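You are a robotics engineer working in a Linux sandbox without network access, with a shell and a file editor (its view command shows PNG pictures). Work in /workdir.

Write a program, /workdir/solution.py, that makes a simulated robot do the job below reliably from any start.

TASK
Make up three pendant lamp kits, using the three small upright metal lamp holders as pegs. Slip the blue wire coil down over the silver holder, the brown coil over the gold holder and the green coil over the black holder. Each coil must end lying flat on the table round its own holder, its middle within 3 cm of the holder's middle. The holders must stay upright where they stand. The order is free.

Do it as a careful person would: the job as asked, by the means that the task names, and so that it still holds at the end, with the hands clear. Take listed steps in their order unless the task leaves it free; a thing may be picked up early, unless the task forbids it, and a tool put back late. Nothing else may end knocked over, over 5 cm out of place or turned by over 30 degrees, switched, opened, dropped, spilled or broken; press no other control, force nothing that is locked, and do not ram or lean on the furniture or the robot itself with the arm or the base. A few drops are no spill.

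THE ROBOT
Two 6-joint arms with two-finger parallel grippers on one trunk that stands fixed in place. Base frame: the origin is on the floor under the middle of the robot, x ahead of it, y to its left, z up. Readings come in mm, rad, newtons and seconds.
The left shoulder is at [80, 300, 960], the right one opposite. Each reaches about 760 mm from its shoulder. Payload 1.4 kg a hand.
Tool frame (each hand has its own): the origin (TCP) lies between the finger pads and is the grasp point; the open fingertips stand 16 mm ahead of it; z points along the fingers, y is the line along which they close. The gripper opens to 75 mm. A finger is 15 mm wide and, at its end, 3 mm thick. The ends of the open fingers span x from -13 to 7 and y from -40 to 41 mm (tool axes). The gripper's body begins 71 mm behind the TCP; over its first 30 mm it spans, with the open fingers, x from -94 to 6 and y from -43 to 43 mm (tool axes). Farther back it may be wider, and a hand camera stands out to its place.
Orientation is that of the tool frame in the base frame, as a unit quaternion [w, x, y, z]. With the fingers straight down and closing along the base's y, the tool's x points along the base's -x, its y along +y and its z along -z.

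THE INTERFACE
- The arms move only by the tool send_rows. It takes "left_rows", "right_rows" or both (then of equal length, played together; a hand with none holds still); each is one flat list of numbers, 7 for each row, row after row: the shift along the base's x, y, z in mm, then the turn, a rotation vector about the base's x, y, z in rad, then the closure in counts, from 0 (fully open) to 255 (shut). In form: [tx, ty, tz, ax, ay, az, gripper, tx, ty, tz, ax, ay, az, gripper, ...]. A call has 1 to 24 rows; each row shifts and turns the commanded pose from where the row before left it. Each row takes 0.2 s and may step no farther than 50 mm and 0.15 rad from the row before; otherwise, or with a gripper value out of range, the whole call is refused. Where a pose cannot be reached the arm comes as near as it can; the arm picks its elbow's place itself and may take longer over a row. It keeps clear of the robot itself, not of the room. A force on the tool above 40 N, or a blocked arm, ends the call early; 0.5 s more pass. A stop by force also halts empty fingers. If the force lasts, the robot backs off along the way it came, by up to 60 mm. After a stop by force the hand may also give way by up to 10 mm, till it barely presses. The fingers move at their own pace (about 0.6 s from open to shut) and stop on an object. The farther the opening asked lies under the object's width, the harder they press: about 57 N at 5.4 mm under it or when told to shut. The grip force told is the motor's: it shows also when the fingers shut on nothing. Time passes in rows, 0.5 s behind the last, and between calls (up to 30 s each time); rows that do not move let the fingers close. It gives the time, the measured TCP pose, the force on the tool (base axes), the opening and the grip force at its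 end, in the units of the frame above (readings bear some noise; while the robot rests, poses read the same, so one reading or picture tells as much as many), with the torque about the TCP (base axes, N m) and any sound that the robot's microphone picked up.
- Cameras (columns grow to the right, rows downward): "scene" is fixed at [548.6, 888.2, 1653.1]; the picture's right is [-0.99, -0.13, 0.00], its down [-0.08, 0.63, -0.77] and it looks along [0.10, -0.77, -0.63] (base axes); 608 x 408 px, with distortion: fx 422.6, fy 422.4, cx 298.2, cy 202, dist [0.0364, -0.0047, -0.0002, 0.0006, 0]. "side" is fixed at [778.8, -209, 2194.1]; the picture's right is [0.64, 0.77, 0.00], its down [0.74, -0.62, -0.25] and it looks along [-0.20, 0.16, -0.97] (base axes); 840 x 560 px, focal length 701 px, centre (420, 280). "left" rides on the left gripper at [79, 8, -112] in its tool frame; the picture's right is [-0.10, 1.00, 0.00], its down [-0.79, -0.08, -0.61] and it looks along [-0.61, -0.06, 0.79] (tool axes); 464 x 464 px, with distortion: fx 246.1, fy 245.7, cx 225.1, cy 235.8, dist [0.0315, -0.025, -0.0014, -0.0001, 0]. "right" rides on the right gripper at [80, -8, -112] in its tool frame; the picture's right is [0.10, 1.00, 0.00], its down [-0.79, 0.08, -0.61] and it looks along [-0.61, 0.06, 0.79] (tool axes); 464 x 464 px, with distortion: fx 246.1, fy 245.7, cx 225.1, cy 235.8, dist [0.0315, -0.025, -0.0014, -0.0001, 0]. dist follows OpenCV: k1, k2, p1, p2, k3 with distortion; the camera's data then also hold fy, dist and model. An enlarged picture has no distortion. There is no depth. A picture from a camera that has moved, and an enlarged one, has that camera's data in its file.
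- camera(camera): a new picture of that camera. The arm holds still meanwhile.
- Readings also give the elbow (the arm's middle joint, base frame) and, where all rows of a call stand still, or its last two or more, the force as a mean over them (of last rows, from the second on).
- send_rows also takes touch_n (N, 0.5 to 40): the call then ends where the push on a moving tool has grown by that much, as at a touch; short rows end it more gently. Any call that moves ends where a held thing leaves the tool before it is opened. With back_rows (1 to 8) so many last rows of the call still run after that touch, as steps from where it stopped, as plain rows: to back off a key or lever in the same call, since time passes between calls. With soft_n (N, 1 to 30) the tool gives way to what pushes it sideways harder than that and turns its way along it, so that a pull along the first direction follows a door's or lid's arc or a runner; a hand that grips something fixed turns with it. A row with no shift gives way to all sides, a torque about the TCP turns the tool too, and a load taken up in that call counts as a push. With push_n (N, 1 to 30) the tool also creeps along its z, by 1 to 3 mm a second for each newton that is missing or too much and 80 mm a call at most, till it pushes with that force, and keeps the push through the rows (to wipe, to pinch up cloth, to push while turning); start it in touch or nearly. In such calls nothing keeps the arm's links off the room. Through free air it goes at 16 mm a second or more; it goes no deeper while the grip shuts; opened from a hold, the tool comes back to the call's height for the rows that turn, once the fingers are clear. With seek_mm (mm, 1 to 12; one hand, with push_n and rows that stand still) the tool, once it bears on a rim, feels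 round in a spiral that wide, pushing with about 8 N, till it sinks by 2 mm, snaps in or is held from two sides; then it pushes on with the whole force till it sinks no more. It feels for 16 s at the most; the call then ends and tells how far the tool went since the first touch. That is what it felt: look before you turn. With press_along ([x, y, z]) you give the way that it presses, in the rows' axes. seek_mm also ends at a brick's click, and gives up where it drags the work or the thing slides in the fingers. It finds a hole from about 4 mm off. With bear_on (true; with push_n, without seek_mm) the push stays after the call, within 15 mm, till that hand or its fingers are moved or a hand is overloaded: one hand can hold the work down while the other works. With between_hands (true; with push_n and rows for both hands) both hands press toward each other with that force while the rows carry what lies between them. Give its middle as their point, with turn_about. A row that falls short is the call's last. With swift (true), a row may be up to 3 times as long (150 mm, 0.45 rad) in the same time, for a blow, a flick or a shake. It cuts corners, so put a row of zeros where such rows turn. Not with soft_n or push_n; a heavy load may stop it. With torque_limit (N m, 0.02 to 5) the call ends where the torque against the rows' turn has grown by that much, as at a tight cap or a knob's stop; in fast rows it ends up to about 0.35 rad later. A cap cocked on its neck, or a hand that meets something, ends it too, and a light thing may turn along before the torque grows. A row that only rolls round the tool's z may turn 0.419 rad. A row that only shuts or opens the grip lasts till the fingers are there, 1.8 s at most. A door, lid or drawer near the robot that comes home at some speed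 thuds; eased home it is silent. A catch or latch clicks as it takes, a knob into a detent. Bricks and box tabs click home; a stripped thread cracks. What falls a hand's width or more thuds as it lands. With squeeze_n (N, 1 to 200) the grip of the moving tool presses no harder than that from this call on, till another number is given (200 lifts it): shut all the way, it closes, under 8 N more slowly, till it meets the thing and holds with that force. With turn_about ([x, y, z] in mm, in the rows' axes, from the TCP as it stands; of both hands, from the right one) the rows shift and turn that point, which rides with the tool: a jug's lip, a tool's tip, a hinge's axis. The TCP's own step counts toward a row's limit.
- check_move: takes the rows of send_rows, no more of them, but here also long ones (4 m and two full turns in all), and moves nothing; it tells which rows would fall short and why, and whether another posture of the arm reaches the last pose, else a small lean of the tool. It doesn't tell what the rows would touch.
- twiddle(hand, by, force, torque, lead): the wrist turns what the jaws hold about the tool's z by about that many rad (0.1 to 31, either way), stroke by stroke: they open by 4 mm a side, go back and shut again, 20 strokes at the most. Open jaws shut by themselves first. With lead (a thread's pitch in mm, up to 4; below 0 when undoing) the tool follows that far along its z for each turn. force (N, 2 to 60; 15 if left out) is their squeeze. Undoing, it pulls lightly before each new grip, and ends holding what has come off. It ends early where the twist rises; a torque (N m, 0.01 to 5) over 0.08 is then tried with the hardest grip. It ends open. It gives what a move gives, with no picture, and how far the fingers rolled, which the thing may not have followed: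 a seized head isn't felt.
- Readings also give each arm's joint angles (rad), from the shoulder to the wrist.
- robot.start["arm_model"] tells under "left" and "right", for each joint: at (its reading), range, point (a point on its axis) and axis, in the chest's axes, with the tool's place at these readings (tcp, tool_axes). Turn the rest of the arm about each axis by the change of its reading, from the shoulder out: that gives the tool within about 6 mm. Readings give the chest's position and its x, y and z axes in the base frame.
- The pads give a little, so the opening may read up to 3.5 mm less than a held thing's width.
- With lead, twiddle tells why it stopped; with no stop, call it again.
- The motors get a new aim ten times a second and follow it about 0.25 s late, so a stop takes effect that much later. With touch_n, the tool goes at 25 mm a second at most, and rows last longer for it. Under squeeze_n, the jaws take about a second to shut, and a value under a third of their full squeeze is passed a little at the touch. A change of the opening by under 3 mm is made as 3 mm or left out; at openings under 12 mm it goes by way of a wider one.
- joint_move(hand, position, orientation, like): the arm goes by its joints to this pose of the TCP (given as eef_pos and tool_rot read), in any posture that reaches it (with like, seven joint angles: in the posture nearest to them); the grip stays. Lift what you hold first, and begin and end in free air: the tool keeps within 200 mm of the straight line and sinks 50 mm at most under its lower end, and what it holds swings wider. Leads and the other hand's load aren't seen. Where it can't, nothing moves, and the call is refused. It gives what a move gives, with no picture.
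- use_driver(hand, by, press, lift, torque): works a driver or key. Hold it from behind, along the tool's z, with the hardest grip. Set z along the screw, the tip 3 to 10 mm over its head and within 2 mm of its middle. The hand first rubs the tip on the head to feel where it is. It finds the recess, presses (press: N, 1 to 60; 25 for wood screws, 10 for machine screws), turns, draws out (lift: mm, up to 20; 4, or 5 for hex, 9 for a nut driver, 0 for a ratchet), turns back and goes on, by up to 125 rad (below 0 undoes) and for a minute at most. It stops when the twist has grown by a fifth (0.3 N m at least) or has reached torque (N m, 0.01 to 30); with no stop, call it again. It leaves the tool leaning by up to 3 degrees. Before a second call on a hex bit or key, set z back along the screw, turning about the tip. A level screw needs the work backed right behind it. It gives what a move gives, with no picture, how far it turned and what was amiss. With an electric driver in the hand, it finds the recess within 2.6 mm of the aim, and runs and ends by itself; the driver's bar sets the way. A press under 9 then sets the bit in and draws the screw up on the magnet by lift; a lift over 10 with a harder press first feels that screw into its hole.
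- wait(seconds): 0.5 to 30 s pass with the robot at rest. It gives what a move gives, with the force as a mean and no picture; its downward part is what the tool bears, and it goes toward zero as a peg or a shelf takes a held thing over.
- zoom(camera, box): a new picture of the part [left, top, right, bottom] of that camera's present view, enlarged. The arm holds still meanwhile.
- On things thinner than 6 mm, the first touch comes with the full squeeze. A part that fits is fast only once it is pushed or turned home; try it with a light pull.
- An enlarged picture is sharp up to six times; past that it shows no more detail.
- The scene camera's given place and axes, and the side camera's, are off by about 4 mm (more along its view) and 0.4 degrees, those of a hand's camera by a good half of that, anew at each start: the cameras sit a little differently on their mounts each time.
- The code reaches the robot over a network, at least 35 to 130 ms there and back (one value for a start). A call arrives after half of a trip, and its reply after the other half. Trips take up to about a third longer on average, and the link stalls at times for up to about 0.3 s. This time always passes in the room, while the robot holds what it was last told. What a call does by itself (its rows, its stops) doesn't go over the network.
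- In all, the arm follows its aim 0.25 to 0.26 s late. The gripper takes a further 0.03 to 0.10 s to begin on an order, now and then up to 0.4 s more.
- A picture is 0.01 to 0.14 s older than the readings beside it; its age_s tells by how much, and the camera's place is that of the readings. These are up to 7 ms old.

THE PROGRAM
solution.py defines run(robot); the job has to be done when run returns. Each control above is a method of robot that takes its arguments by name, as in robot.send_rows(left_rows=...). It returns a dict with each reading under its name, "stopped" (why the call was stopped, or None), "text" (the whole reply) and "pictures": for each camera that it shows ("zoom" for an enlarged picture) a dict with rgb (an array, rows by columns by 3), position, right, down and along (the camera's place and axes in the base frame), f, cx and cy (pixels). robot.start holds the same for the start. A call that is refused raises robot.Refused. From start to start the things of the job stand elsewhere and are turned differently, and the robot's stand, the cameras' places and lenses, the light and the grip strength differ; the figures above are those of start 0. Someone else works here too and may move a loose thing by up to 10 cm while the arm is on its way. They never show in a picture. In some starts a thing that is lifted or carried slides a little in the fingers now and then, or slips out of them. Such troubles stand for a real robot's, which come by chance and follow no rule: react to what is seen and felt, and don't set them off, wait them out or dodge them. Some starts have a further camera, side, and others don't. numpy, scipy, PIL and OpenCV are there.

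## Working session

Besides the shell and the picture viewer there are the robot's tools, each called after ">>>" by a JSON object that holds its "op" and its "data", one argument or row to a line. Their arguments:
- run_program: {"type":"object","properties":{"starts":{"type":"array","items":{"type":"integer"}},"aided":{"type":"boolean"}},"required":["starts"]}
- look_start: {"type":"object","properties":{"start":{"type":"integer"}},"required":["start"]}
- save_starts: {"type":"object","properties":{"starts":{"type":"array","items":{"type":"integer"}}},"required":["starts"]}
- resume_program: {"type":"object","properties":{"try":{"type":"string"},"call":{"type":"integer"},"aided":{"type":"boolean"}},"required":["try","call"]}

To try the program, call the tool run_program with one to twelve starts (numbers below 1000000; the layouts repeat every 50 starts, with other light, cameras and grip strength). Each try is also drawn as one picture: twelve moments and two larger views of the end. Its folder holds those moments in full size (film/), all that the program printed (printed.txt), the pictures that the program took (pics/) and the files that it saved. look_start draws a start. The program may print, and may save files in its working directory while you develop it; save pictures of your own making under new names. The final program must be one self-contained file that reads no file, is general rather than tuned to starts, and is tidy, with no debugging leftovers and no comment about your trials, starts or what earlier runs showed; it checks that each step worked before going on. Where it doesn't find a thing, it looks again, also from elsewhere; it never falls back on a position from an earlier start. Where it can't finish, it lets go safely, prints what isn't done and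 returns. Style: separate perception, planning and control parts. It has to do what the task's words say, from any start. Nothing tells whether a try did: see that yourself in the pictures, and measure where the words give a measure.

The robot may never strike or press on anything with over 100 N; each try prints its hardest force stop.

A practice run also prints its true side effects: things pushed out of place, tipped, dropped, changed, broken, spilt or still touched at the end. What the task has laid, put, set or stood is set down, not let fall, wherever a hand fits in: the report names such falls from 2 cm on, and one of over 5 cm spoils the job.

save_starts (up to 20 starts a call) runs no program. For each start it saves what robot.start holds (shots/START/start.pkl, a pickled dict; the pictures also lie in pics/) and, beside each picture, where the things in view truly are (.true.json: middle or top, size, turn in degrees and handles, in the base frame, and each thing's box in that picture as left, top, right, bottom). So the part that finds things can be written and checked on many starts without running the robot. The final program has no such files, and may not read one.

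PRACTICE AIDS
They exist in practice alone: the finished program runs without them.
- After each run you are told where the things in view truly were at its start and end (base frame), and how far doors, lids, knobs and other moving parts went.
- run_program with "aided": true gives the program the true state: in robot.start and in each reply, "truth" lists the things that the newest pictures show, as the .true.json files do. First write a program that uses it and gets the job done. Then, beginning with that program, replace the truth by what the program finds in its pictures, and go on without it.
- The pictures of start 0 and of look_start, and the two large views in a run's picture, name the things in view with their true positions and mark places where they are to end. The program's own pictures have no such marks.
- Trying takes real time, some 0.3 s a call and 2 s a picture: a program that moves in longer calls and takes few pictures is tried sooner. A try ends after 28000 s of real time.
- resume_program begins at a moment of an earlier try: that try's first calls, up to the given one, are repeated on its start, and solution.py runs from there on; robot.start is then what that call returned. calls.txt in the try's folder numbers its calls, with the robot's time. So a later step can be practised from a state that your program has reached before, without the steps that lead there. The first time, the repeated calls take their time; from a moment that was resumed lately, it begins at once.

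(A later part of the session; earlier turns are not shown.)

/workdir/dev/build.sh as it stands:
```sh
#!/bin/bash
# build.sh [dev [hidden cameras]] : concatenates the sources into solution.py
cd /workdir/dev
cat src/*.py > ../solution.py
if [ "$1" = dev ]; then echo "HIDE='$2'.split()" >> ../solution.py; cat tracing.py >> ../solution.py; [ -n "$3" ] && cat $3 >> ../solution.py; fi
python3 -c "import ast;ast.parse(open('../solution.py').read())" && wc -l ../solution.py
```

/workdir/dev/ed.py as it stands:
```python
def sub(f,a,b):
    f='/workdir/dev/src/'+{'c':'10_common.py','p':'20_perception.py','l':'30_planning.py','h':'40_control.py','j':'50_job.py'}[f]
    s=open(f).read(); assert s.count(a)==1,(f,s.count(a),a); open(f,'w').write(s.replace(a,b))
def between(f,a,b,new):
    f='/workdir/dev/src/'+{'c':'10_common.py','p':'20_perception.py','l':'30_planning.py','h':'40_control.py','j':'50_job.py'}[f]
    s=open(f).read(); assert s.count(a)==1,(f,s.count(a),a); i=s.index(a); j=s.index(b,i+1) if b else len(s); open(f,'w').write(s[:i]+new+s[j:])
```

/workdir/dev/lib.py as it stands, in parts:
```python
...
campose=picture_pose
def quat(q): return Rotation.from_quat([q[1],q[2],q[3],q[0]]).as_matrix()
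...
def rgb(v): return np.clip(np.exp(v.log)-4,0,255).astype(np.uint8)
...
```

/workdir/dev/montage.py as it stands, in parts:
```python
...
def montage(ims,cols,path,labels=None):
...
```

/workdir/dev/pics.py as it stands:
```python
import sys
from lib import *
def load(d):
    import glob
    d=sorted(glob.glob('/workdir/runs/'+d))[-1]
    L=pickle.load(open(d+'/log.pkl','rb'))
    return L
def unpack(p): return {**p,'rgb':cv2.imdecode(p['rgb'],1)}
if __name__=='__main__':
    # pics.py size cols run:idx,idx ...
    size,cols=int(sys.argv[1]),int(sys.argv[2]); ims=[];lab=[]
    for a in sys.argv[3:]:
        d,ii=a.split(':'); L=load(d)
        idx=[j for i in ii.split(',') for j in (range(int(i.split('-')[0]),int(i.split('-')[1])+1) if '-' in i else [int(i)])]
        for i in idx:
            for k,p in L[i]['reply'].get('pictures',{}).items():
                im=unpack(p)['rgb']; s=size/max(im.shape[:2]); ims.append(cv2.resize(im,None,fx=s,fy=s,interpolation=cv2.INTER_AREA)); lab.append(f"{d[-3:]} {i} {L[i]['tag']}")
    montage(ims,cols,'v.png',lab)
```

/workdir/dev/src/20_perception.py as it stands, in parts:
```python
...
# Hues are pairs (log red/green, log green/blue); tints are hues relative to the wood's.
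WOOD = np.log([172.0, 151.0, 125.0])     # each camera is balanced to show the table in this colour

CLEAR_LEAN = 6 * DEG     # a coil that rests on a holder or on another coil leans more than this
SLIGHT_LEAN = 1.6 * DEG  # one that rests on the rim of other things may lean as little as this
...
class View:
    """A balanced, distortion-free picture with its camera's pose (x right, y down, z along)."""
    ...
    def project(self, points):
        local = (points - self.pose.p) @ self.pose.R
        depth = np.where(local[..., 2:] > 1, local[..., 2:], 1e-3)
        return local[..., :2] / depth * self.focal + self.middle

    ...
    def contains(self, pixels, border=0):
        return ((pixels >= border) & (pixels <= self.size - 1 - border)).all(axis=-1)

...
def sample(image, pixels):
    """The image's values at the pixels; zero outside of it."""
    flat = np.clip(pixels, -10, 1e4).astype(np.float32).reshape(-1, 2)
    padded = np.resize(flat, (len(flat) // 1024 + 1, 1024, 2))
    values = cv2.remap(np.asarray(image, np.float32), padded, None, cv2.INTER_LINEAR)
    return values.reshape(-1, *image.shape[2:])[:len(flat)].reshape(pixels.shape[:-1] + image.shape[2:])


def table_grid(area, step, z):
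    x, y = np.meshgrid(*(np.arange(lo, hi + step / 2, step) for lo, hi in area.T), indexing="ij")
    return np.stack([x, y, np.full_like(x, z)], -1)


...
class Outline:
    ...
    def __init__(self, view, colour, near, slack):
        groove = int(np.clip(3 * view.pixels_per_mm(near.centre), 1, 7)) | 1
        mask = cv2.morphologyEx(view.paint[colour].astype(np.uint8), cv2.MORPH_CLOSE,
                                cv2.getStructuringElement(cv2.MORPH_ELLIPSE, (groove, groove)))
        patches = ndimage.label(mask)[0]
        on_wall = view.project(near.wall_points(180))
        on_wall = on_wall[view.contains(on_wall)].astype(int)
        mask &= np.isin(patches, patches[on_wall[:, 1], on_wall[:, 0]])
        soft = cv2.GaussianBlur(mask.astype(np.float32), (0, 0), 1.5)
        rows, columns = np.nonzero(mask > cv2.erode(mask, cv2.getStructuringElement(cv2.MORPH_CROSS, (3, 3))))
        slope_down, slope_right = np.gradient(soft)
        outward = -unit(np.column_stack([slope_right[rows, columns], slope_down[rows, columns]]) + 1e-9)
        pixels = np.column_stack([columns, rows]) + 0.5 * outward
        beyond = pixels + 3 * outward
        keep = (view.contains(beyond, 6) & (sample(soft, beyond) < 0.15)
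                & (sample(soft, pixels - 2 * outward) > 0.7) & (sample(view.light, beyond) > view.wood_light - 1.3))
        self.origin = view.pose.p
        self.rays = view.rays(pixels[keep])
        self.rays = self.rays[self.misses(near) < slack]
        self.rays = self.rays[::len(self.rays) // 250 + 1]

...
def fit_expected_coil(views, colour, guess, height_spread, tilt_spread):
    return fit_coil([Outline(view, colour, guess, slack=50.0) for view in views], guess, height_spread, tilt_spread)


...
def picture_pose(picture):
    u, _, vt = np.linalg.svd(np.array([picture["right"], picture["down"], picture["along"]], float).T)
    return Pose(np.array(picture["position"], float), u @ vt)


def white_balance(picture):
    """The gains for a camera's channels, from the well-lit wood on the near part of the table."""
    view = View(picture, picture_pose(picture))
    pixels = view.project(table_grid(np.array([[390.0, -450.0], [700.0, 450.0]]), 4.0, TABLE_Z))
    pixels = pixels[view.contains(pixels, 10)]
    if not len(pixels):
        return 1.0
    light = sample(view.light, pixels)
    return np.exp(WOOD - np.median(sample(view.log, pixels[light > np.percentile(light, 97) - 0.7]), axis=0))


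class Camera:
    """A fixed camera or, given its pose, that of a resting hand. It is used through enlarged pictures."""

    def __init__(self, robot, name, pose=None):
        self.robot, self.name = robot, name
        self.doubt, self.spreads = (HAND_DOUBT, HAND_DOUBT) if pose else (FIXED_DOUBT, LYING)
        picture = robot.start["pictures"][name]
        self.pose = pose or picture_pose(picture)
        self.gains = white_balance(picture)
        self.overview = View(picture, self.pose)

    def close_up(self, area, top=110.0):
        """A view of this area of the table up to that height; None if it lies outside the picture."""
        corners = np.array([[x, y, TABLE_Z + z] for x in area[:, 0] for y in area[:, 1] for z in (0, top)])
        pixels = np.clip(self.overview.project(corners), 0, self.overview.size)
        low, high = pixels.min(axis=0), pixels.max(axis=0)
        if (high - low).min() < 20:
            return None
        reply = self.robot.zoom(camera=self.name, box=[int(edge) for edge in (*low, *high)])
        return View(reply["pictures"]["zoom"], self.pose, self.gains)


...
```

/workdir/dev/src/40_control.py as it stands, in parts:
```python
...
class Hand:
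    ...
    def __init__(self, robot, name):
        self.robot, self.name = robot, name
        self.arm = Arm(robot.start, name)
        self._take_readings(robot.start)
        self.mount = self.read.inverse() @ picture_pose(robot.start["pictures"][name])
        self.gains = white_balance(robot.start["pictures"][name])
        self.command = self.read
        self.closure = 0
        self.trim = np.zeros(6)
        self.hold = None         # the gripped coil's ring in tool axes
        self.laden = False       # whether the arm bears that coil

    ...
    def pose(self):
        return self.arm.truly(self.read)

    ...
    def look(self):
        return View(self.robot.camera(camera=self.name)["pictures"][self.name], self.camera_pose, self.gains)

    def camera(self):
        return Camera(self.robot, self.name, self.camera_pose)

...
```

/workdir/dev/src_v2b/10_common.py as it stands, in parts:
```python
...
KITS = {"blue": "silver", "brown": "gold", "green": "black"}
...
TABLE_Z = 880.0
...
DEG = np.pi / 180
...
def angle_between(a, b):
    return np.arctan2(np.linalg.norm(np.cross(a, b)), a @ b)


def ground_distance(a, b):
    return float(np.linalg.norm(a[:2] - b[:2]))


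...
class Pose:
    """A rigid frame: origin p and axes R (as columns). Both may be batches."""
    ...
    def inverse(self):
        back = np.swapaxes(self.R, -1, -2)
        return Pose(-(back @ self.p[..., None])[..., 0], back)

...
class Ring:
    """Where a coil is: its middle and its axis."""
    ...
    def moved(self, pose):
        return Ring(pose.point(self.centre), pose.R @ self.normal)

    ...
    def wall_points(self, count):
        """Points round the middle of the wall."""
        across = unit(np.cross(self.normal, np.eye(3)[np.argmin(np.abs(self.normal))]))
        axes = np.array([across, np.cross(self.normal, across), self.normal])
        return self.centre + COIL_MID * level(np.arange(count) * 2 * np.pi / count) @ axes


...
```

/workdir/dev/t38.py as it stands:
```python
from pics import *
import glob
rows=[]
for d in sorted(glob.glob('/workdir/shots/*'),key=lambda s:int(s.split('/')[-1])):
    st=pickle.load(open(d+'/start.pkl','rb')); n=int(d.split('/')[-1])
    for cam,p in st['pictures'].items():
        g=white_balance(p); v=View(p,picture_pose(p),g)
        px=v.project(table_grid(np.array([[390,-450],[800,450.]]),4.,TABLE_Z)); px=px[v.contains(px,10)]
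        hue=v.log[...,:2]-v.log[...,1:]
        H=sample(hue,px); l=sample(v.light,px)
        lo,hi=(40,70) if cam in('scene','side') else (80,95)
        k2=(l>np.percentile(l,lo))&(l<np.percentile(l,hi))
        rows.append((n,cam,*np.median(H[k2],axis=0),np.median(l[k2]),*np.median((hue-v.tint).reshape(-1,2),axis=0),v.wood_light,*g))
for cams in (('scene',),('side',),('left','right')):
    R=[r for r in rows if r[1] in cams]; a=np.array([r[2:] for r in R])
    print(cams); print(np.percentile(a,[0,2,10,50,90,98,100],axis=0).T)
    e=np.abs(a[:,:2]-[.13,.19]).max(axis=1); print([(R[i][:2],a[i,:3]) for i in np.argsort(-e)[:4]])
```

```bash
cd /workdir/dev; cat > e1.py <<'E'
from ed import *
between('p','def white_balance(picture):','class Camera:','''def white_balance(view, percentile):
    """The gains for a camera's channels, given which percentile of the table's brightness is well-lit wood."""
    pixels = view.project(table_grid(np.array([[390.0, -450.0], [750.0, 450.0]]), 4.0, TABLE_Z))
    pixels = pixels[view.contains(pixels, 10)]
    if not len(pixels):
        return 1.0
    light = sample(view.light, pixels)
    lit = np.abs(light - np.percentile(light, percentile, method="nearest")) < 0.35
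    return np.exp(WOOD - np.median(sample(view.log, pixels[lit]), axis=0))


''')
sub('p','''    """A fixed camera or, given its pose, that of a resting hand. It is used through enlarged pictures."""''','''    """A fixed camera or, given its pose, that of a resting hand, whose gripper hides much of the table."""''')
sub('p','''        self.gains = white_balance(picture)
        self.overview = View(picture, self.pose)
''','''        self.overview = View(picture, self.pose)
        self.gains = white_balance(View(picture, picture_pose(picture)), 97 if pose else 60)

    def look(self):
        return View(self.robot.camera(camera=self.name)["pictures"][self.name], self.pose, self.gains)
''')
sub('h','''        self.gains = white_balance(robot.start["pictures"][name])
''','')
sub('h','''        return View(self.robot.camera(camera=self.name)["pictures"][self.name], self.camera_pose, self.gains)''','''        return self.camera().look()''')
E
python3 e1.py; sed -i "s/g=white_balance(p);/g=white_balance(View(p,picture_pose(p)),60 if cam in('scene','side') else 97);/" t38.py; python3 t38.py; python3 -c "import numpy; print(numpy.__version__)"; cat t33.py t24.py
```

```text
('scene',)
[[0.13 0.13 0.13 0.13 0.14 0.14 0.14]
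 [0.19 0.19 0.19 0.19 0.2  0.2  0.2 ]
 [4.94 4.95 4.96 4.97 4.98 4.99 4.99]
 [0.1  0.11 0.11 0.12 0.12 0.12 0.12]
 [0.16 0.17 0.17 0.17 0.18 0.18 0.18]
 [4.87 4.88 4.89 4.93 4.97 4.98 5.01]
 [0.79 0.91 0.98 1.07 1.17 1.24 1.27]
 [0.82 0.91 0.98 1.06 1.16 1.25 1.32]
 [0.84 0.9  0.97 1.06 1.17 1.25 1.37]]
[((201, 'scene'), array([0.13, 0.2 , 4.95])), ((217, 'scene'), array([0.13, 0.2 , 4.96])), ((311, 'scene'), array([0.14, 0.2 , 4.95])), ((208, 'scene'), array([0.14, 0.2 , 4.95]))]
('side',)
[[0.12 0.13 0.13 0.14 0.14 0.14 0.14]
 [0.19 0.19 0.19 0.2  0.2  0.2  0.24]
 [4.72 4.81 4.92 4.95 4.97 4.98 4.98]
 [0.07 0.08 0.09 0.12 0.12 0.12 0.13]
 [0.11 0.12 0.13 0.17 0.18 0.18 0.19]
 [4.56 4.9  4.94 4.98 5.02 5.03 5.19]
 [0.75 0.88 0.98 1.06 1.15 1.26 1.58]
 [0.73 0.87 0.98 1.05 1.13 1.25 1.54]
 [0.73 0.85 0.96 1.05 1.15 1.25 1.53]]
[((203, 'side'), array([0.13, 0.24, 4.79])), ((258, 'side'), array([0.14, 0.2 , 4.92])), ((265, 'side'), array([0.14, 0.2 , 4.77])), ((350, 'side'), array([0.14, 0.2 , 4.94]))]
('left', 'right')
[[0.08 0.1  0.12 0.13 0.14 0.14 0.15]
 [0.12 0.16 0.18 0.19 0.2  0.23 0.26]
 [4.52 4.62 4.91 4.99 5.02 5.04 5.06]
 [0.1  0.12 0.12 0.14 0.15 0.16 0.18]
 [0.14 0.18 0.19 0.2  0.21 0.23 0.25]
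 [4.21 4.27 4.33 4.56 4.71 4.85 4.91]
 [0.67 0.8  0.87 0.97 1.11 1.22 1.39]
 [0.59 0.8  0.85 0.95 1.08 1.2  1.34]
 [0.55 0.78 0.82 0.93 1.07 1.19 1.37]]
[((416, 'left'), array([0.08, 0.12, 4.65])), ((216, 'left'), array([0.1 , 0.12, 4.81])), ((350, 'left'), array([0.14, 0.26, 4.93])), ((200, 'left'), array([0.14, 0.26, 4.92]))]
2.3.5
from pics import *
import glob
# hand-view fits, each from the nominal grip: offset of the coil in tool axes
for d in sys.argv[1:]:
 for dd in sorted(glob.glob('../runs/'+d)):
    L=load(dd.split('/')[-1]); first=None; out=[]
    for i,e in enumerate(L):
        if e['tag']=='close' and L[i-1]['tag']!='close': first=None; out.append('\n  ')
        if e['call']!='camera' or e['tag']!='track': continue
        n=e['kw']['camera']; h=e['state']['hands'][n]; pose=Pose(*h['pose'])
        if first is None: first=Ring(*h['hold']); cnt=0
        cnt+=1
        if cnt>5: continue
        st=L[0]['reply']; mount=Pose(np.array(st[n+'_eef_pos']),quat(st[n+'_tool_rot'])).inverse()@campose(st['pictures'][n])
        v=View(unpack(e['reply']['pictures'][n]),pose@mount); g=first.moved(pose)
        col=max(KITS,key=lambda c:sample(v.paint[c],v.project(g.wall_points(60))).sum())
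        f=fit_held_coil([v],col,[Ring(g.centre+s*pose.R[:,2],g.normal) for s in(0,14,28)],10.,10*DEG); H=f.ring.moved(pose.inverse())
        out.append(f'{i}{col[:2]} {f.support:.2f}/{f.misfit:.0f} '+'(%.0f,%.0f,%.0f)'%tuple(H.centre-first.centre)+f'{angle_between(H.normal,first.normal)/DEG:.0f} |')
    print(dd[-11:],' '.join(out),flush=True)
from pics import *
import glob
# replay confirm_coil
for d in sys.argv[1:]:
  for dd in sorted(glob.glob('../runs/'+d)):
    L=load(dd.split('/')[-1]); st=L[0]['reply']; out=[]
    for i,e in enumerate(L):
        if e['call']!='camera' or e['tag']!='confirm_coil': continue
        n=e['kw']['camera']; h=e['state']['hands'][n]; pose=Pose(*h['pose'])
        mount=Pose(np.array(st[n+'_eef_pos']),quat(st[n+'_tool_rot'])).inverse()@campose(st['pictures'][n])
        v=View(unpack(e['reply']['pictures'][n]),pose@mount)
        c=min(e['state']['coils'],key=lambda c:abs(ground_distance(e['state']['coils'][c][0],pose.p)-65)); ring=Ring(*e['state']['coils'][c])
        f=fit_coil([Outline(v,c,ring)],ring,10.,4*DEG)
        out.append(f"{i}{c[:2]} {f.support:.2f} {np.linalg.norm(f.ring.centre-ring.centre):.0f} {angle_between(f.ring.normal,ring.normal)/DEG:.0f}")
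    print(dd[-11:],' | '.join(out))
```

```bash
cd /workdir/dev; cat > t39.py <<'E'
from pics import *
import glob
from multiprocessing import Pool
def one(dd):
    L=load(dd.split('/')[-1]); st=L[0]['reply']; out=[]
    G={n:white_balance(View(unpack(st['pictures'][n]),picture_pose(st['pictures'][n])),97) for n in('left','right')}
    for i,e in enumerate(L):
        if e['call']!='camera' or e['tag'] not in('confirm_coil','track','sight_coil'): continue
        n=e['kw']['camera']; h=e['state']['hands'][n]; pose=Pose(*h['pose'])
        mount=Pose(np.array(st[n+'_eef_pos']),quat(st[n+'_tool_rot'])).inverse()@campose(st['pictures'][n])
        res=[]
        for g in(1.0,G[n]):
            v=View(unpack(e['reply']['pictures'][n]),pose@mount,g)
            if e['tag']=='track':
                ring=Ring(*h['hold']).moved(pose)
                c=max(KITS,key=lambda c:sample(v.paint[c],v.project(ring.wall_points(60))).sum())
                f=fit_expected_coil([v],c,ring,10.,10*DEG)
            else:
                c=min(e['state']['coils'],key=lambda c:abs(ground_distance(e['state']['coils'][c][0],pose.p)-65)); ring=Ring(*e['state']['coils'][c])
                f=fit_expected_coil([v],c,ring,15.,4*DEG)
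            res.append(f)
        out.append((dd[-12:],i,e['tag'],c,res[0].support,res[1].support,res[0].misfit,res[1].misfit,np.linalg.norm(res[0].ring.centre-res[1].ring.centre)))
    return out
if __name__=='__main__':
    with Pool(2) as P: R=sum(P.map(one,sorted(glob.glob('../runs/01[23]*'))),[])
    for t in('sight_coil','confirm_coil','track'):
        for c in KITS:
            a=np.array([r[4:] for r in R if r[2]==t and r[3]==c]); print(t,c,len(a),np.percentile(a[:,0],[0,5,50]),np.percentile(a[:,1],[0,5,50]),np.median(a[:,2:4],axis=0),np.percentile(a[:,4],[50,95]))
    for r in R:
        if abs(r[4]-r[5])>.15 or r[5]<.45: print(*r[:4],np.array(r[4:]))
E
time python3 t39.py
```

```text
sight_coil blue 26 [0.21 0.25 0.88] [0.21 0.25 0.88] [8.49 8.67] [0.45 1.23]
sight_coil brown 24 [0.  0.  0.9] [0.38 0.47 0.9 ] [12.03 12.01] [ 1.54 71.37]
sight_coil green 21 [0.17 0.62 0.88] [0.17 0.62 0.88] [9.26 8.81] [0.47 1.38]
confirm_coil blue 21 [0.21 0.21 0.75] [0.17 0.21 0.75] [9.88 8.63] [0.21 6.44]
confirm_coil brown 16 [0.5  0.5  0.62] [0.5  0.5  0.65] [11.01 10.03] [0.29 1.45]
confirm_coil green 20 [0.25 0.53 0.81] [0.21 0.49 0.79] [10.12  9.58] [ 0.25 34.3 ]
track blue 75 [0.46 0.5  0.71] [0.42 0.49 0.71] [8.78 8.92] [0.22 0.86]
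track brown 80 [0.46 0.54 0.67] [0.38 0.5  0.67] [10.07 10.54] [0.43 2.87]
track green 84 [0.5  0.54 0.79] [0.17 0.38 0.79] [9.41 9.66] [ 0.43 25.73]
/012_start57 13 sight_coil blue [ 0.33  0.29 30.09 30.    1.01]
/012_start58 61 confirm_coil blue [ 0.21  0.21 14.42 14.37  0.18]
/012_start58 65 sight_coil blue [ 0.25  0.25 39.09 36.51  0.95]
/012_start58 92 confirm_coil blue [ 0.5   0.42 15.65 16.73  0.26]
/012_start63 22 confirm_coil blue [ 0.21  0.17 51.84 51.93  0.52]
/012_start63 26 sight_coil blue [ 0.25  0.25 55.86 56.22  0.46]
/012_start63 80 confirm_coil brown [ 0.83  0.67 14.9  11.53  0.93]
/012_start63 88 track brown [ 0.46  0.38 30.39 28.22 32.16]
/012_start63 121 track brown [ 0.83  0.67 18.59 18.02  1.1 ]
/012_start63 126 track brown [ 0.88  0.71 15.48 17.82  1.45]
/012_start63 136 track brown [ 0.92  0.75 15.34 18.18  2.41]
/012_start63 139 track brown [ 0.83  0.54 17.51 20.06  5.17]
/012_start63 179 track green [ 0.71  0.88 11.85  9.56  0.63]
013_start100 129 track blue [ 0.58  0.42  7.45 10.04  5.28]
013_start104 100 sight_coil brown [ 0.38  0.38 47.23 47.99  1.01]
013_start105 19 sight_coil blue [ 0.92  0.42 10.44 25.86 41.95]
013_start105 100 sight_coil brown [ 0.    0.67   inf 35.92 71.9 ]
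013_start105 112 sight_coil brown [ 0.    0.54   inf 23.14 40.09]
013_start105 124 sight_coil brown [ 0.    0.62   inf 32.86 60.76]
013_start105 136 sight_coil brown [ 0.    0.71   inf 32.53 65.29]
013_start105 148 sight_coil brown [ 0.    0.46   inf 32.93 53.94]
013_start105 160 sight_coil brown [ 0.    0.67   inf 34.89 68.34]
013_start105 172 sight_coil brown [ 0.    0.75   inf 34.75 72.08]
013_start107 157 track green [ 0.5   0.38 13.77 19.05 32.62]
013_start107 161 track green [ 0.54  0.42 13.8  16.48  0.61]
013_start107 165 track green [ 0.54  0.42 11.64 16.1   3.4 ]
013_start107 169 track green [ 0.54  0.29 11.9  15.24 91.46]
013_start107 173 track green [ 0.5   0.29 12.98 16.52 89.45]
013_start107 177 track green [  0.58   0.17  13.33  18.42 142.36]
013_start107 181 track green [ 0.54  0.38 12.77 17.19 29.67]
013_start109 19 sight_coil blue [ 0.21  0.21 42.49 42.49  0.  ]
013_start110 29 confirm_coil blue [  0.25   0.62  33.18   8.4  127.4 ]
013_start110 104 track green [ 0.67  0.88  8.66 10.6   0.96]
013_start114 29 confirm_coil green [ 0.25  0.21 53.59 52.48 44.07]
013_start114 34 sight_coil green [ 0.17  0.17 57.7  57.71  0.53]
real	2m21.849s
user	4m32.702s
sys	0m0.959s
```

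```bash
cd /workdir/dev; cat > t40.py <<'E'
from pics import *
ims=[];lab=[]
for a in sys.argv[1:]:
    d,i=a.split(':'); L=load(d); e=L[int(i)]; n=e['kw']['camera']; st=L[0]['reply']
    G=white_balance(View(unpack(st['pictures'][n]),picture_pose(st['pictures'][n])),97)
    p=unpack(e['reply']['pictures'][n])
    for k,g in enumerate((1.0,G)):
        v=View(p,picture_pose(p),g); im=rgb(v)
        m=(im*0.3).astype(np.uint8)
        for c,col in (('blue',(0,0,255)),('brown',(255,0,0)),('green',(0,255,0))): m[v.paint[c]]=col
        hue=v.log[...,:2]-v.log[...,1:]; print(a,g,np.median((hue-v.tint).reshape(-1,2),axis=0),v.wood_light)
        if k: ims+=[m,im]
        else: ims+=[m]
    lab+=[a,'after','']
montage([cv2.resize(i,(330,330),interpolation=cv2.INTER_AREA) for i in ims],3,'v.png',lab)
E
python3 t40.py 013_start105:19 013_start105:100 013_start107:177 012_start63:139
```

```text
013_start105:19 1.0 [-0.17  0.02] 4.628939628601074
013_start105:19 [1.2  0.92 0.81] [0.11 0.18] 4.809754371643066
013_start105:100 1.0 [0.11 0.12] 4.133298397064209
013_start105:100 [1.2  0.92 0.81] [0.12 0.19] 4.887308120727539
013_start107:177 1.0 [0.12 0.17] 4.191910743713379
013_start107:177 [0.96 0.92 0.88] [0.14 0.2 ] 4.557221412658691
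012_start63:139 1.0 [0.17 0.14] 5.020435333251953
012_start63:139 [0.98 1.08 1.12] [0.16 0.2 ] 4.652754306793213
```

View /workdir/dev/v.png

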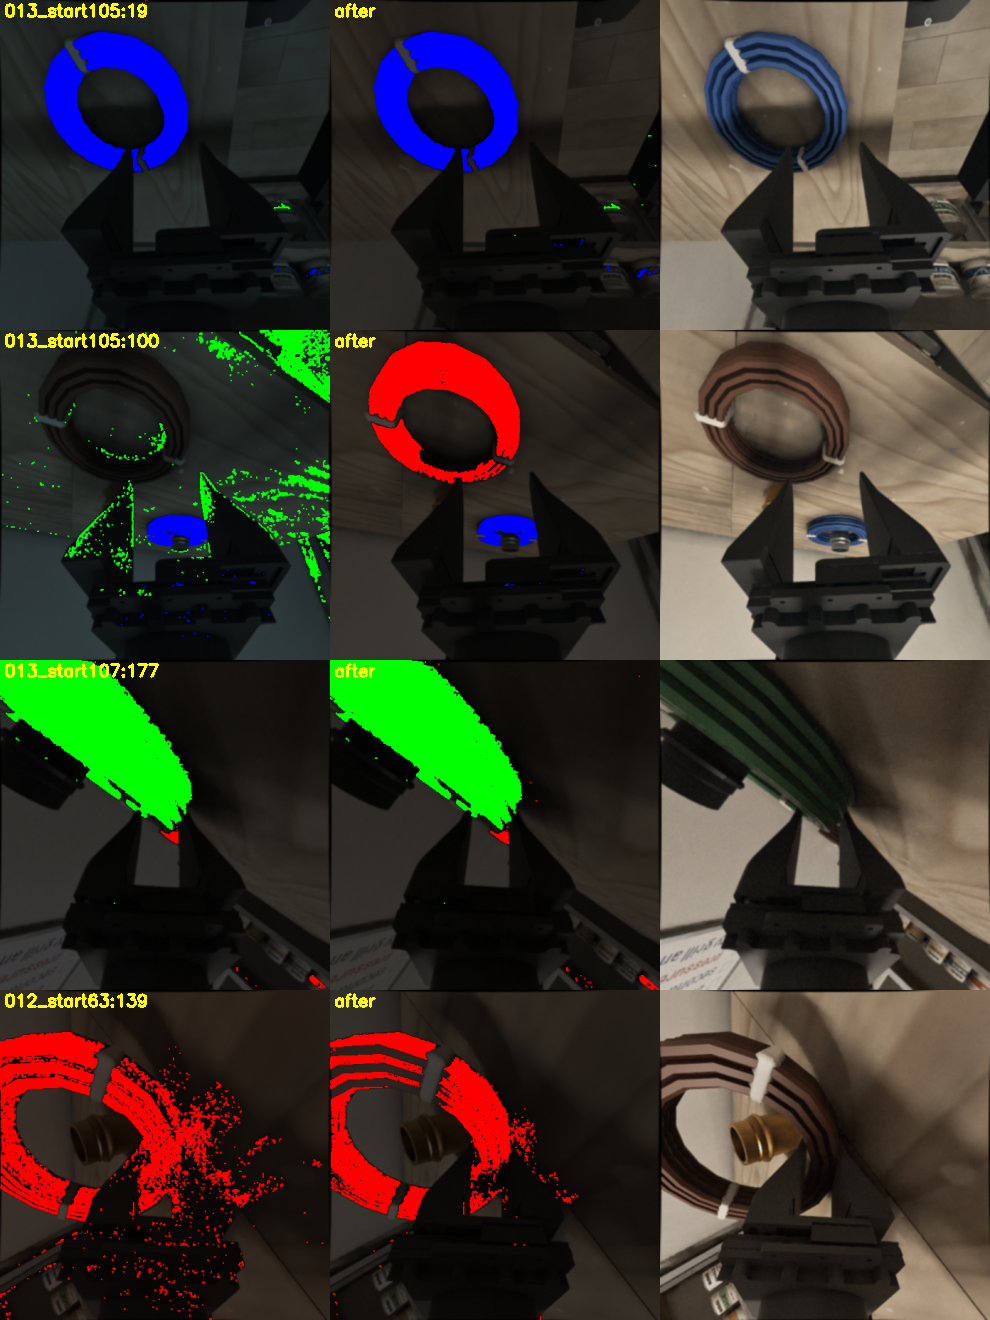

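```bash
cd /workdir/dev; cat > t41.py <<'E'
from pics import *
import glob
from multiprocessing import Pool
TH=(None,2.7,2.9,3.1,3.3)
def one(dd):
    L=load(dd.split('/')[-1]); st=L[0]['reply']; out=[]
    G={n:white_balance(View(unpack(st['pictures'][n]),picture_pose(st['pictures'][n])),97) for n in('left','right')}
    for i,e in enumerate(L):
        if e['call']!='camera' or e['tag'] not in('confirm_coil','track'): continue
        n=e['kw']['camera']; h=e['state']['hands'][n]; pose=Pose(*h['pose'])
        mount=Pose(np.array(st[n+'_eef_pos']),quat(st[n+'_tool_rot'])).inverse()@campose(st['pictures'][n])
        res=[]
        v=View(unpack(e['reply']['pictures'][n]),pose@mount,G[n]); wl=v.wood_light
        for th in TH:
            v.wood_light=wl if th is None else th+1.3
            if e['tag']=='track':
                ring=Ring(*h['hold']).moved(pose)
                c=max(KITS,key=lambda c:sample(v.paint[c],v.project(ring.wall_points(60))).sum())
                f=fit_expected_coil([v],c,ring,10.,10*DEG)
            else:
                c=min(e['state']['coils'],key=lambda c:abs(ground_distance(e['state']['coils'][c][0],pose.p)-65)); ring=Ring(*e['state']['coils'][c])
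                f=fit_expected_coil([v],c,ring,10.,4*DEG)
            res.append((f.support,f.misfit,np.linalg.norm(f.ring.centre-ring.centre),angle_between(f.ring.normal,ring.normal)/DEG))
        out.append((dd[-12:],i,e['tag'],c,np.array(res)))
    return out
if __name__=='__main__':
    with Pool(2) as P: R=sum(P.map(one,sorted(glob.glob('../runs/01[23]*'))),[])
    for t in('confirm_coil','track'):
        a=np.array([r[4] for r in R if r[2]==t])
        for k,th in enumerate(TH): print(t,th,'sup',np.percentile(a[:,k,0],[2,10,50]),'mis',np.percentile(a[:,k,1],[50,90]),'dev',np.percentile(a[:,k,2],[50,80,90,97]),'ang',np.percentile(a[:,k,3],[50,90]))
    for r in R:
        if np.ptp(r[4][:,2])>8: print(*r[:4],r[4][:,0],r[4][:,2].round())
E
time python3 t41.py
```

```text
confirm_coil None sup [0.25 0.5  0.71] mis [ 9.29 15.42] dev [ 2.89  4.16  5.17 58.28] ang [0.72 1.7 ]
confirm_coil 2.7 sup [0.17 0.54 0.79] mis [11.02 14.59] dev [ 2.73  4.26  4.89 81.87] ang [0.78 1.86]
confirm_coil 2.9 sup [0.17 0.53 0.79] mis [10.32 15.82] dev [ 2.61  4.16  4.87 81.66] ang [0.72 1.8 ]
confirm_coil 3.1 sup [0.18 0.48 0.79] mis [10.11 16.16] dev [ 2.86  4.33  5.17 76.73] ang [0.77 1.96]
confirm_coil 3.3 sup [0.29 0.5  0.75] mis [ 9.73 16.25] dev [ 2.83  4.36  5.24 71.24] ang [0.75 1.89]
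track None sup [0.38 0.54 0.71] mis [ 9.66 13.89] dev [ 1.04  3.45  5.59 11.2 ] ang [0.42 1.17]
track 2.7 sup [0.5  0.58 0.79] mis [11.55 14.47] dev [1.24 3.32 5.2  7.67] ang [0.46 1.09]
track 2.9 sup [0.5  0.58 0.79] mis [11.2  14.28] dev [1.12 3.17 4.94 7.56] ang [0.4  1.13]
track 3.1 sup [0.46 0.54 0.75] mis [10.61 14.26] dev [1.15 3.37 5.13 7.49] ang [0.41 1.14]
track 3.3 sup [0.36 0.54 0.75] mis [10.04 13.85] dev [ 1.07  3.52  5.6  13.97] ang [0.44 1.13]
/012_start58 61 confirm_coil blue [0.25 0.12 0.12 0.08 0.12] [ 20. 105. 105.  98.  92.]
/012_start63 22 confirm_coil blue [0.21 0.17 0.17 0.29 0.29] [77. 80. 79. 72. 68.]
/012_start63 88 track brown [0.38 0.46 0.25 0.5  0.29] [44. 14. 50. 15. 48.]
013_start107 153 confirm_coil green [0.5  0.58 0.62 0.5  0.5 ] [35.  2.  2. 34. 35.]
013_start107 157 track green [0.38 0.5  0.5  0.38 0.38] [36.  3.  3.  2. 14.]
013_start107 161 track green [0.42 0.5  0.54 0.46 0.25] [ 1.  1.  1.  2. 86.]
013_start107 165 track green [0.42 0.54 0.5  0.54 0.33] [ 5.  1.  0.  2. 78.]
013_start107 169 track green [0.29 0.5  0.54 0.21 0.29] [ 92.   0.   0. 128.  95.]
013_start107 173 track green [0.29 0.54 0.58 0.5  0.42] [88.  1.  2.  4.  7.]
013_start107 177 track green [0.17 0.5  0.58 0.42 0.17] [147.   5.   3.   3. 147.]
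013_start107 181 track green [0.38 0.5  0.5  0.42 0.38] [28.  1.  1.  2. 28.]
013_start110 29 confirm_coil blue [0.25 0.29 0.46 0.42 0.29] [77. 71. 24. 33. 78.]
013_start114 29 confirm_coil green [0.54 0.17 0.17 0.17 0.46] [50. 87. 87. 87. 50.]
real	4m33.783s
user	8m53.607s
sys	0m0.552s
```

```bash
cd /workdir/dev; cat > t42.py <<'E'
from pics import *
import glob
from multiprocessing import Pool
TH=(None,2.85)
def one(dd):
    L=load(dd.split('/')[-1]); st=L[0]['reply']; out=[]
    G={n:white_balance(View(unpack(st['pictures'][n]),picture_pose(st['pictures'][n])),60) for n in('scene','side')}
    for i,e in enumerate(L):
        if e['call']!='camera' or e['tag']!='track': continue
        es=[x for x in L[i+1:i+3] if x['call']=='zoom']
        if not es: continue
        n=e['kw']['camera']; h=es[0]['state']['hands'][n]; ring=Ring(*h['hold']).moved(Pose(*h['pose']))
        tr=[o for x in es for o in x['reply'].get('truth',[]) if o['name']=='wire coil' and np.linalg.norm(o['centre']-ring.centre)<60]
        if not tr: continue
        views=[View(unpack(x['reply']['pictures']['zoom']),Pose(*x['state']['cams'][x['kw']['camera']]),G[x['kw']['camera']]) for x in es]
        c=max(KITS,key=lambda c:sum(sample(v.paint[c],v.project(ring.wall_points(60))).sum() for v in views))
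        for sub in([views[:1],views] if len(views)>1 else [views]):
            wl=[v.wood_light for v in sub]; res=[]
            for th in TH:
                if th:
                    for v in sub: v.wood_light=th+1.3
                f=fit_expected_coil(sub,c,ring,3.,3*DEG)
                res.append((f.support,f.misfit,*(f.ring.centre-tr[0]['centre']),f.ring.tilt/DEG-tr[0]['tilt']))
            for v,w in zip(sub,wl): v.wood_light=w
            out.append([dd[-12:],i,len(sub),c,np.array(res)])
    for n in(1,2):
        o=[r for r in out if r[2]==n]
        if o:
            m=np.median([r[4][0,2:5] for r in o],axis=0)
            for r in o: r[4][:,2:5]-=m
    return out
if __name__=='__main__':
    with Pool(2) as P: R=sum(P.map(one,sorted(glob.glob('../runs/01[23]*'))),[])
    for n in(1,2):
        a=np.array([r[4] for r in R if r[2]==n])
        for k,th in enumerate(TH): print(n,len(a),th,'sup',np.percentile(a[:,k,0],[0,2,10,50]),'mis',np.percentile(a[:,k,1],[50,90]),'err',np.percentile(np.linalg.norm(a[:,k,2:5],axis=1),[50,90,97,100]),'ang',np.percentile(abs(a[:,k,5]),[50,90,100]))
E
time python3 t42.py
```

```text
1 239 None sup [0.25 0.42 0.62 0.79] mis [10.64 13.57] err [ 2.31  4.7   7.27 11.89] ang [0.53 1.28 2.82]
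1 239 2.85 sup [0.21 0.41 0.67 0.83] mis [11.81 15.62] err [ 2.3   5.09  8.78 11.39] ang [0.52 1.23 2.83]
2 152 None sup [0.62 0.71 0.79 0.88] mis [22.29 29.72] err [1.23 2.62 3.39 7.91] ang [0.41 0.86 1.73]
2 152 2.85 sup [0.62 0.79 0.83 0.92] mis [24.39 31.02] err [1.35 2.76 3.48 8.23] ang [0.42 0.87 1.57]
real	3m33.958s
user	6m57.530s
sys	0m0.651s
```

```bash
cd /workdir/dev; python3 - <<'E'
from ed import *
sub('p','(sample(view.light, beyond) > view.wood_light - 1.3))','(sample(view.light, beyond) > DARK))')
sub('p','''to show the table in this colour
''','''to show the table in this colour
DARK = np.log(18.0)                      # the table is brighter than this even in shadow
''')
E
./build.sh dev; cat summ.py | head -30; python3 summ.py '013*'
```

```text
1799 ../solution.py
import sys,glob,re
# one line a run: final offsets, tilts, distance from the hat; setbacks and stops
for d in sorted(glob.glob('/workdir/runs/'+sys.argv[1]),key=lambda d:(d.split('/')[-1][:3],int(d.split('start')[-1]))):
    try: T=open(d+'/trace.txt').read().split('\n')
    except Exception: continue
    last={}
    for l in T:
        m=re.search(r'measure \w+ (\w+) .*tilt (\d+) h .*hat (\d+) off (\d+) ?(SEATED)?',l)
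        if m:
            dt=re.search(r'dt (-?\d+)',l); last[m[1]]=f"{m[1][:2]} off{m[4]}"+(f" hat{m[3]}" if int(m[3])<100 else '')+(f" TILT{m[2]}" if m[2]!='0' else '')+(f" dt{dt[1]}" if dt and dt[1] not in('0','-0') else '')+('' if m[5] else ' NOT')
    n=lambda p:sum(bool(re.search(p,l)) for l in T)
    print(d.split('/')[-1],' | '.join(last.values()),'picks',n('PICK'),'slides',n(r'TOOK.*goal \['),'stops',n('STOP/'),'sights',n(r'\] sight r'),'tracks',n(r'\] track\*? r'),'surveys',n(r'\] survey'),'gaps',[l.split()[-1] for l in T if 'TOOK' in l],T[-2].split(']')[-1])
013_start100 bl off5 | br off8 | gr off14 picks 3 slides 0 stops 0 sights 3 tracks 12 surveys 1 gaps ['22.2', '21.8', '21.8']  cpu 119
013_start101 bl off7 | br off2 | gr off6 hat90 picks 3 slides 0 stops 0 sights 4 tracks 16 surveys 1 gaps ['22.0', '22.0', '22.0']  cpu 135
013_start104 bl off13 | br off3 | gr off14 picks 3 slides 0 stops 0 sights 3 tracks 13 surveys 1 gaps ['22.8', '22.1', '22.1']  cpu 119
013_start105 bl off10 | br off141 NOT | gr off4 hat79 picks 9 slides 0 stops 0 sights 2 tracks 8 surveys 1 gaps ['21.8', '21.8']  cpu 177
013_start107 bl off12 | br off18 | gr off21 hat77 picks 4 slides 1 stops 0 sights 4 tracks 19 surveys 1 gaps ['22.0', '22.0', '22.0', '33.1']  cpu 133
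013_start109 bl off11 | br off17 | gr off13 hat82 picks 4 slides 0 stops 1 sights 5 tracks 13 surveys 1 gaps ['22.0', '22.6', '22.3', '22.0']  cpu 142
013_start110 bl off11 | br off15 | gr off6 hat89 picks 3 slides 0 stops 0 sights 5 tracks 13 surveys 1 gaps ['21.8', '21.8', '21.8']  cpu 127
013_start111 bl off13 | br off12 | gr off7 picks 3 slides 0 stops 0 sights 3 tracks 12 surveys 1 gaps ['22.0', '22.0', '22.0']  cpu 118
013_start112 bl off10 | br off7 | gr off9 picks 4 slides 0 stops 1 sights 4 tracks 12 surveys 1 gaps ['24.5', '24.0', '22.0', '22.0']  cpu 140
013_start114 bl off14 | br off17 | gr off14 picks 3 slides 0 stops 0 sights 5 tracks 12 surveys 1 gaps ['22.1', '22.1', '22.1']  cpu 114
013_start115 bl off9 | br off9 | gr off12 picks 3 slides 0 stops 1 sights 3 tracks 10 surveys 1 gaps ['22.0', '22.0', '22.0']  cpu 119
013_start116 bl off9 | br off12 | gr off14 picks 3 slides 0 stops 0 sights 3 tracks 12 surveys 1 gaps ['22.0', '22.0', '22.0']  cpu 115
```

>>> {"op": "run_program", "data": {
  "starts": [105,254,417,208,309,252,406,402,363,416,200,203],
  "aided": true
}}

```text
start 105: the program ran to its end; ended at 289 s after 157 calls; force stops 0; side effects: none; picture: runs/019_start105/film.png
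truly, at the start (base frame, mm): wire coil middle [463.0, 214.0, 895.0], turned 104.0 degrees; store table top [630.0, -50.0, 880.0], turned -90.0 degrees; wire coil middle [442.0, 3.0, 895.0], turned -87.0 degrees; wire coil middle [465.0, -282.0, 895.0], turned 89.0 degrees; lamp holder middle [620.0, -366.0, 911.0], turned -180.0 degrees; lamp holder middle [673.0, 212.0, 911.0], turned -180.0 degrees; lamp holder middle [580.0, 33.0, 911.0], turned -180.0 degrees
truly, at the end (base frame, mm): wire coil middle [683.0, 213.0, 895.0], turned 113.0 degrees; store table top [630.0, -50.0, 880.0], turned -90.0 degrees; wire coil middle [583.0, 34.0, 895.0], turned -49.0 degrees; wire coil middle [625.0, -359.0, 895.0], turned 117.0 degrees; lamp holder middle [620.0, -366.0, 911.0], turned -180.0 degrees

start 254: the program ran to its end; ended at 291 s after 150 calls; force stops 0; side effects: none; picture: runs/019_start254/film.png
truly, at the start (base frame, mm): wire coil middle [475.0, 300.0, 895.0], turned -172.0 degrees; store table top [680.0, -50.0, 880.0], turned -90.0 degrees; wire coil middle [512.0, -13.0, 895.0], turned -171.0 degrees; wire coil middle [533.0, -256.0, 895.0], turned 109.0 degrees; lamp holder middle [610.0, 278.0, 911.0], turned -180.0 degrees; lamp holder middle [733.0, -230.0, 911.0], turned -180.0 degrees
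truly, at the end (base frame, mm): wire coil middle [625.0, 279.0, 895.0], turned -156.0 degrees; store table top [680.0, -50.0, 880.0], turned -90.0 degrees; wire coil middle [672.0, -3.0, 895.0], turned -140.0 degrees; wire coil middle [743.0, -231.0, 895.0], turned 82.0 degrees; lamp holder middle [610.0, 278.0, 911.0], turned -180.0 degrees

start 417: the program ran to its end; ended at 264 s after 139 calls; force stops 0; side effects: none; picture: runs/019_start417/film.png
truly, at the start (base frame, mm): wire coil middle [529.0, 136.0, 895.0], turned 3.0 degrees; store table top [680.0, -100.0, 880.0], turned -90.0 degrees; wire coil middle [465.0, -66.0, 895.0], turned 73.0 degrees; wire coil middle [463.0, -310.0, 895.0], turned 56.0 degrees; lamp holder middle [609.0, -403.0, 911.0], turned -180.0 degrees; lamp holder middle [709.0, 317.0, 911.0], turned -180.0 degrees; lamp holder middle [656.0, -66.0, 911.0], turned -180.0 degrees
truly, at the end (base frame, mm): wire coil middle [724.0, 317.0, 895.0], turned -15.0 degrees; store table top [680.0, -100.0, 880.0], turned -90.0 degrees; wire coil middle [660.0, -64.0, 895.0], turned 91.0 degrees; wire coil middle [614.0, -405.0, 895.0], turned 57.0 degrees; lamp holder middle [609.0, -403.0, 911.0], turned -180.0 degrees

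start 208: the program ran to its end; ended at 457 s after 240 calls; force stops 0; side effects: none; picture: runs/019_start208/film.png
truly, at the start (base frame, mm): wire coil middle [540.0, 209.0, 895.0], turned 177.0 degrees; store table top [680.0, -50.0, 880.0], turned -90.0 degrees; wire coil middle [543.0, -26.0, 895.0], turned 0.0 degrees; wire coil middle [474.0, -243.0, 895.0], turned 53.0 degrees; lamp holder middle [710.0, -246.0, 911.0], turned -180.0 degrees; lamp holder middle [713.0, 242.0, 911.0], turned -180.0 degrees
truly, at the end (base frame, mm): wire coil middle [725.0, 241.0, 895.0], turned 158.0 degrees; store table top [680.0, -50.0, 880.0], turned -90.0 degrees; wire coil middle [785.0, -44.0, 895.0], turned -47.0 degrees; wire coil middle [724.0, -246.0, 895.0], turned 108.0 degrees
A setback with the green coil: stopped in row 7 (right hand): the held thing left the tool; the commanded pose is now the measured one.
A setback with the green coil: it slid down in the fingers.
A setback with the brown coil: stopped in row 21 (right hand): the arm was blocked; the commanded pose is now the measured one.

start 309: the program ran to its end; ended at 275 s after 142 calls; force stops 0; side effects: none; picture: runs/019_start309/film.png
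truly, at the start (base frame, mm): wire coil middle [415.0, 199.0, 895.0], turned 87.0 degrees; store table top [580.0, -50.0, 880.0], turned -90.0 degrees; wire coil middle [441.0, -15.0, 895.0], turned 21.0 degrees; wire coil middle [410.0, -240.0, 895.0], turned 82.0 degrees; lamp holder middle [678.0, 227.0, 911.0], turned -180.0 degrees; lamp holder middle [600.0, -11.0, 911.0], turned -180.0 degrees
truly, at the end (base frame, mm): wire coil middle [689.0, 228.0, 895.0], turned 107.0 degrees; store table top [580.0, -50.0, 880.0], turned -90.0 degrees; wire coil middle [605.0, -5.0, 895.0], turned 44.0 degrees; wire coil middle [639.0, -279.0, 895.0], turned 107.0 degrees; lamp holder middle [638.0, -292.0, 911.0], turned -180.0 degrees

start 252: the program ran to its end; ended at 396 s after 219 calls; force stops 0; side effects: none; picture: runs/019_start252/film.png
truly, at the start (base frame, mm): wire coil middle [464.0, 222.0, 895.0], turned -93.0 degrees; store table top [630.0, -50.0, 880.0], turned -90.0 degrees; wire coil middle [488.0, -32.0, 895.0], turned -167.0 degrees; wire coil middle [477.0, -256.0, 895.0], turned 73.0 degrees; lamp holder middle [626.0, -379.0, 911.0], turned -180.0 degrees; lamp holder middle [722.0, 321.0, 911.0], turned -180.0 degrees
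truly, at the end (base frame, mm): wire coil middle [737.0, 328.0, 895.0], turned -65.0 degrees; store table top [630.0, -50.0, 880.0], turned -90.0 degrees; wire coil middle [743.0, 18.0, 895.0], turned 152.0 degrees; wire coil middle [624.0, -356.0, 895.0], turned 91.0 degrees; lamp holder middle [626.0, -379.0, 911.0], turned -180.0 degrees
A setback with the blue coil: it slid down in the fingers.
A setback with the green coil: stopped in row 9 (right hand): the held thing left the tool; the commanded pose is now the measured one.

start 406: the program ran to its end; ended at 270 s after 144 calls; force stops 0; side effects: none; picture: runs/019_start406/film.png
truly, at the start (base frame, mm): wire coil middle [479.0, 304.0, 895.0], turned -59.0 degrees; store table top [630.0, -50.0, 880.0], turned -90.0 degrees; wire coil middle [544.0, -50.0, 895.0], turned -163.0 degrees; wire coil middle [458.0, -296.0, 895.0], turned -85.0 degrees; lamp holder middle [690.0, 205.0, 911.0], turned -180.0 degrees
truly, at the end (base frame, mm): wire coil middle [696.0, 203.0, 895.0], turned -40.0 degrees; store table top [630.0, -50.0, 880.0], turned -90.0 degrees; wire coil middle [694.0, -12.0, 895.0], turned 153.0 degrees; wire coil middle [773.0, -249.0, 895.0], turned -93.0 degrees

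start 402: the program ran to its end; ended at 258 s after 143 calls; force stops 0; side effects: none; picture: runs/019_start402/film.png
truly, at the start (base frame, mm): wire coil middle [464.0, 222.0, 895.0], turned -93.0 degrees; store table top [630.0, -50.0, 880.0], turned -90.0 degrees; wire coil middle [488.0, -32.0, 895.0], turned -167.0 degrees; wire coil middle [477.0, -256.0, 895.0], turned 73.0 degrees; lamp holder middle [626.0, -379.0, 911.0], turned -180.0 degrees; lamp holder middle [722.0, 321.0, 911.0], turned -180.0 degrees
truly, at the end (base frame, mm): wire coil middle [735.0, 319.0, 895.0], turned -113.0 degrees; store table top [630.0, -50.0, 880.0], turned -90.0 degrees; wire coil middle [747.0, 15.0, 895.0], turned 151.0 degrees; wire coil middle [625.0, -370.0, 895.0], turned 60.0 degrees; lamp holder middle [626.0, -379.0, 911.0], turned -180.0 degrees

start 363: the program ran to its end; ended at 311 s after 158 calls; force stops 0; side effects: none; picture: runs/019_start363/film.png
truly, at the start (base frame, mm): wire coil middle [469.0, 215.0, 895.0], turned -80.0 degrees; store table top [630.0, -150.0, 880.0], turned -90.0 degrees; wire coil middle [398.0, -111.0, 895.0], turned -89.0 degrees; wire coil middle [448.0, -418.0, 895.0], turned 164.0 degrees; lamp holder middle [571.0, 74.0, 911.0], turned -180.0 degrees; lamp holder middle [727.0, -374.0, 911.0], turned -180.0 degrees
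truly, at the end (base frame, mm): wire coil middle [579.0, 70.0, 895.0], turned -93.0 degrees; store table top [630.0, -150.0, 880.0], turned -90.0 degrees; wire coil middle [771.0, -93.0, 895.0], turned -89.0 degrees; wire coil middle [737.0, -358.0, 895.0], turned -179.0 degrees

start 416: the program ran to its end; ended at 324 s after 171 calls; force stops 0; side effects: none; picture: runs/019_start416/film.png
truly, at the start (base frame, mm): wire coil middle [548.0, 166.0, 895.0], turned -93.0 degrees; store table top [630.0, -50.0, 880.0], turned -90.0 degrees; wire coil middle [470.0, -32.0, 895.0], turned 103.0 degrees; wire coil middle [430.0, -220.0, 895.0], turned -180.0 degrees; lamp holder middle [538.0, -340.0, 911.0], turned -180.0 degrees; lamp holder middle [672.0, 295.0, 911.0], turned -180.0 degrees
truly, at the end (base frame, mm): wire coil middle [683.0, 295.0, 895.0], turned -159.0 degrees; wire coil middle [654.0, -3.0, 895.0], turned 128.0 degrees; wire coil middle [548.0, -338.0, 895.0], turned 156.0 degrees; lamp holder middle [538.0, -340.0, 911.0], turned -180.0 degrees
A setback with the blue coil: stopped in row 6 (left hand): the held thing left the tool; the commanded pose is now the measured one.

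start 200: the program ran to its end; ended at 269 s after 142 calls; force stops 0; side effects: none; picture: runs/019_start200/film.png
truly, at the start (base frame, mm): wire coil middle [559.0, 102.0, 895.0], turned 177.0 degrees; store table top [680.0, -100.0, 880.0], turned -90.0 degrees; wire coil middle [487.0, -95.0, 895.0], turned -98.0 degrees; wire coil middle [507.0, -322.0, 895.0], turned 107.0 degrees; lamp holder middle [643.0, -334.0, 911.0], turned -180.0 degrees; lamp holder middle [613.0, -76.0, 911.0], turned -180.0 degrees; lamp holder middle [698.0, 96.0, 911.0], turned -180.0 degrees
truly, at the end (base frame, mm): wire coil middle [711.0, 92.0, 895.0], turned 146.0 degrees; store table top [680.0, -100.0, 880.0], turned -90.0 degrees; wire coil middle [623.0, -74.0, 895.0], turned -131.0 degrees; wire coil middle [655.0, -337.0, 895.0], turned 68.0 degrees; lamp holder middle [643.0, -334.0, 911.0], turned -180.0 degrees

start 203: the program ran to its end; ended at 287 s after 146 calls; force stops 0; side effects: none; picture: runs/019_start203/film.png
truly, at the start (base frame, mm): wire coil middle [521.0, 274.0, 895.0], turned 60.0 degrees; store table top [680.0, -100.0, 880.0], turned -90.0 degrees; wire coil middle [467.0, -84.0, 895.0], turned 99.0 degrees; wire coil middle [452.0, -311.0, 895.0], turned -19.0 degrees; lamp holder middle [627.0, -77.0, 911.0], turned -180.0 degrees; lamp holder middle [749.0, 253.0, 911.0], turned -180.0 degrees
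truly, at the end (base frame, mm): wire coil middle [759.0, 252.0, 895.0], turned 26.0 degrees; store table top [680.0, -100.0, 880.0], turned -90.0 degrees; wire coil middle [638.0, -74.0, 895.0], turned 128.0 degrees; wire coil middle [767.0, -261.0, 895.0], turned -20.0 degrees
```

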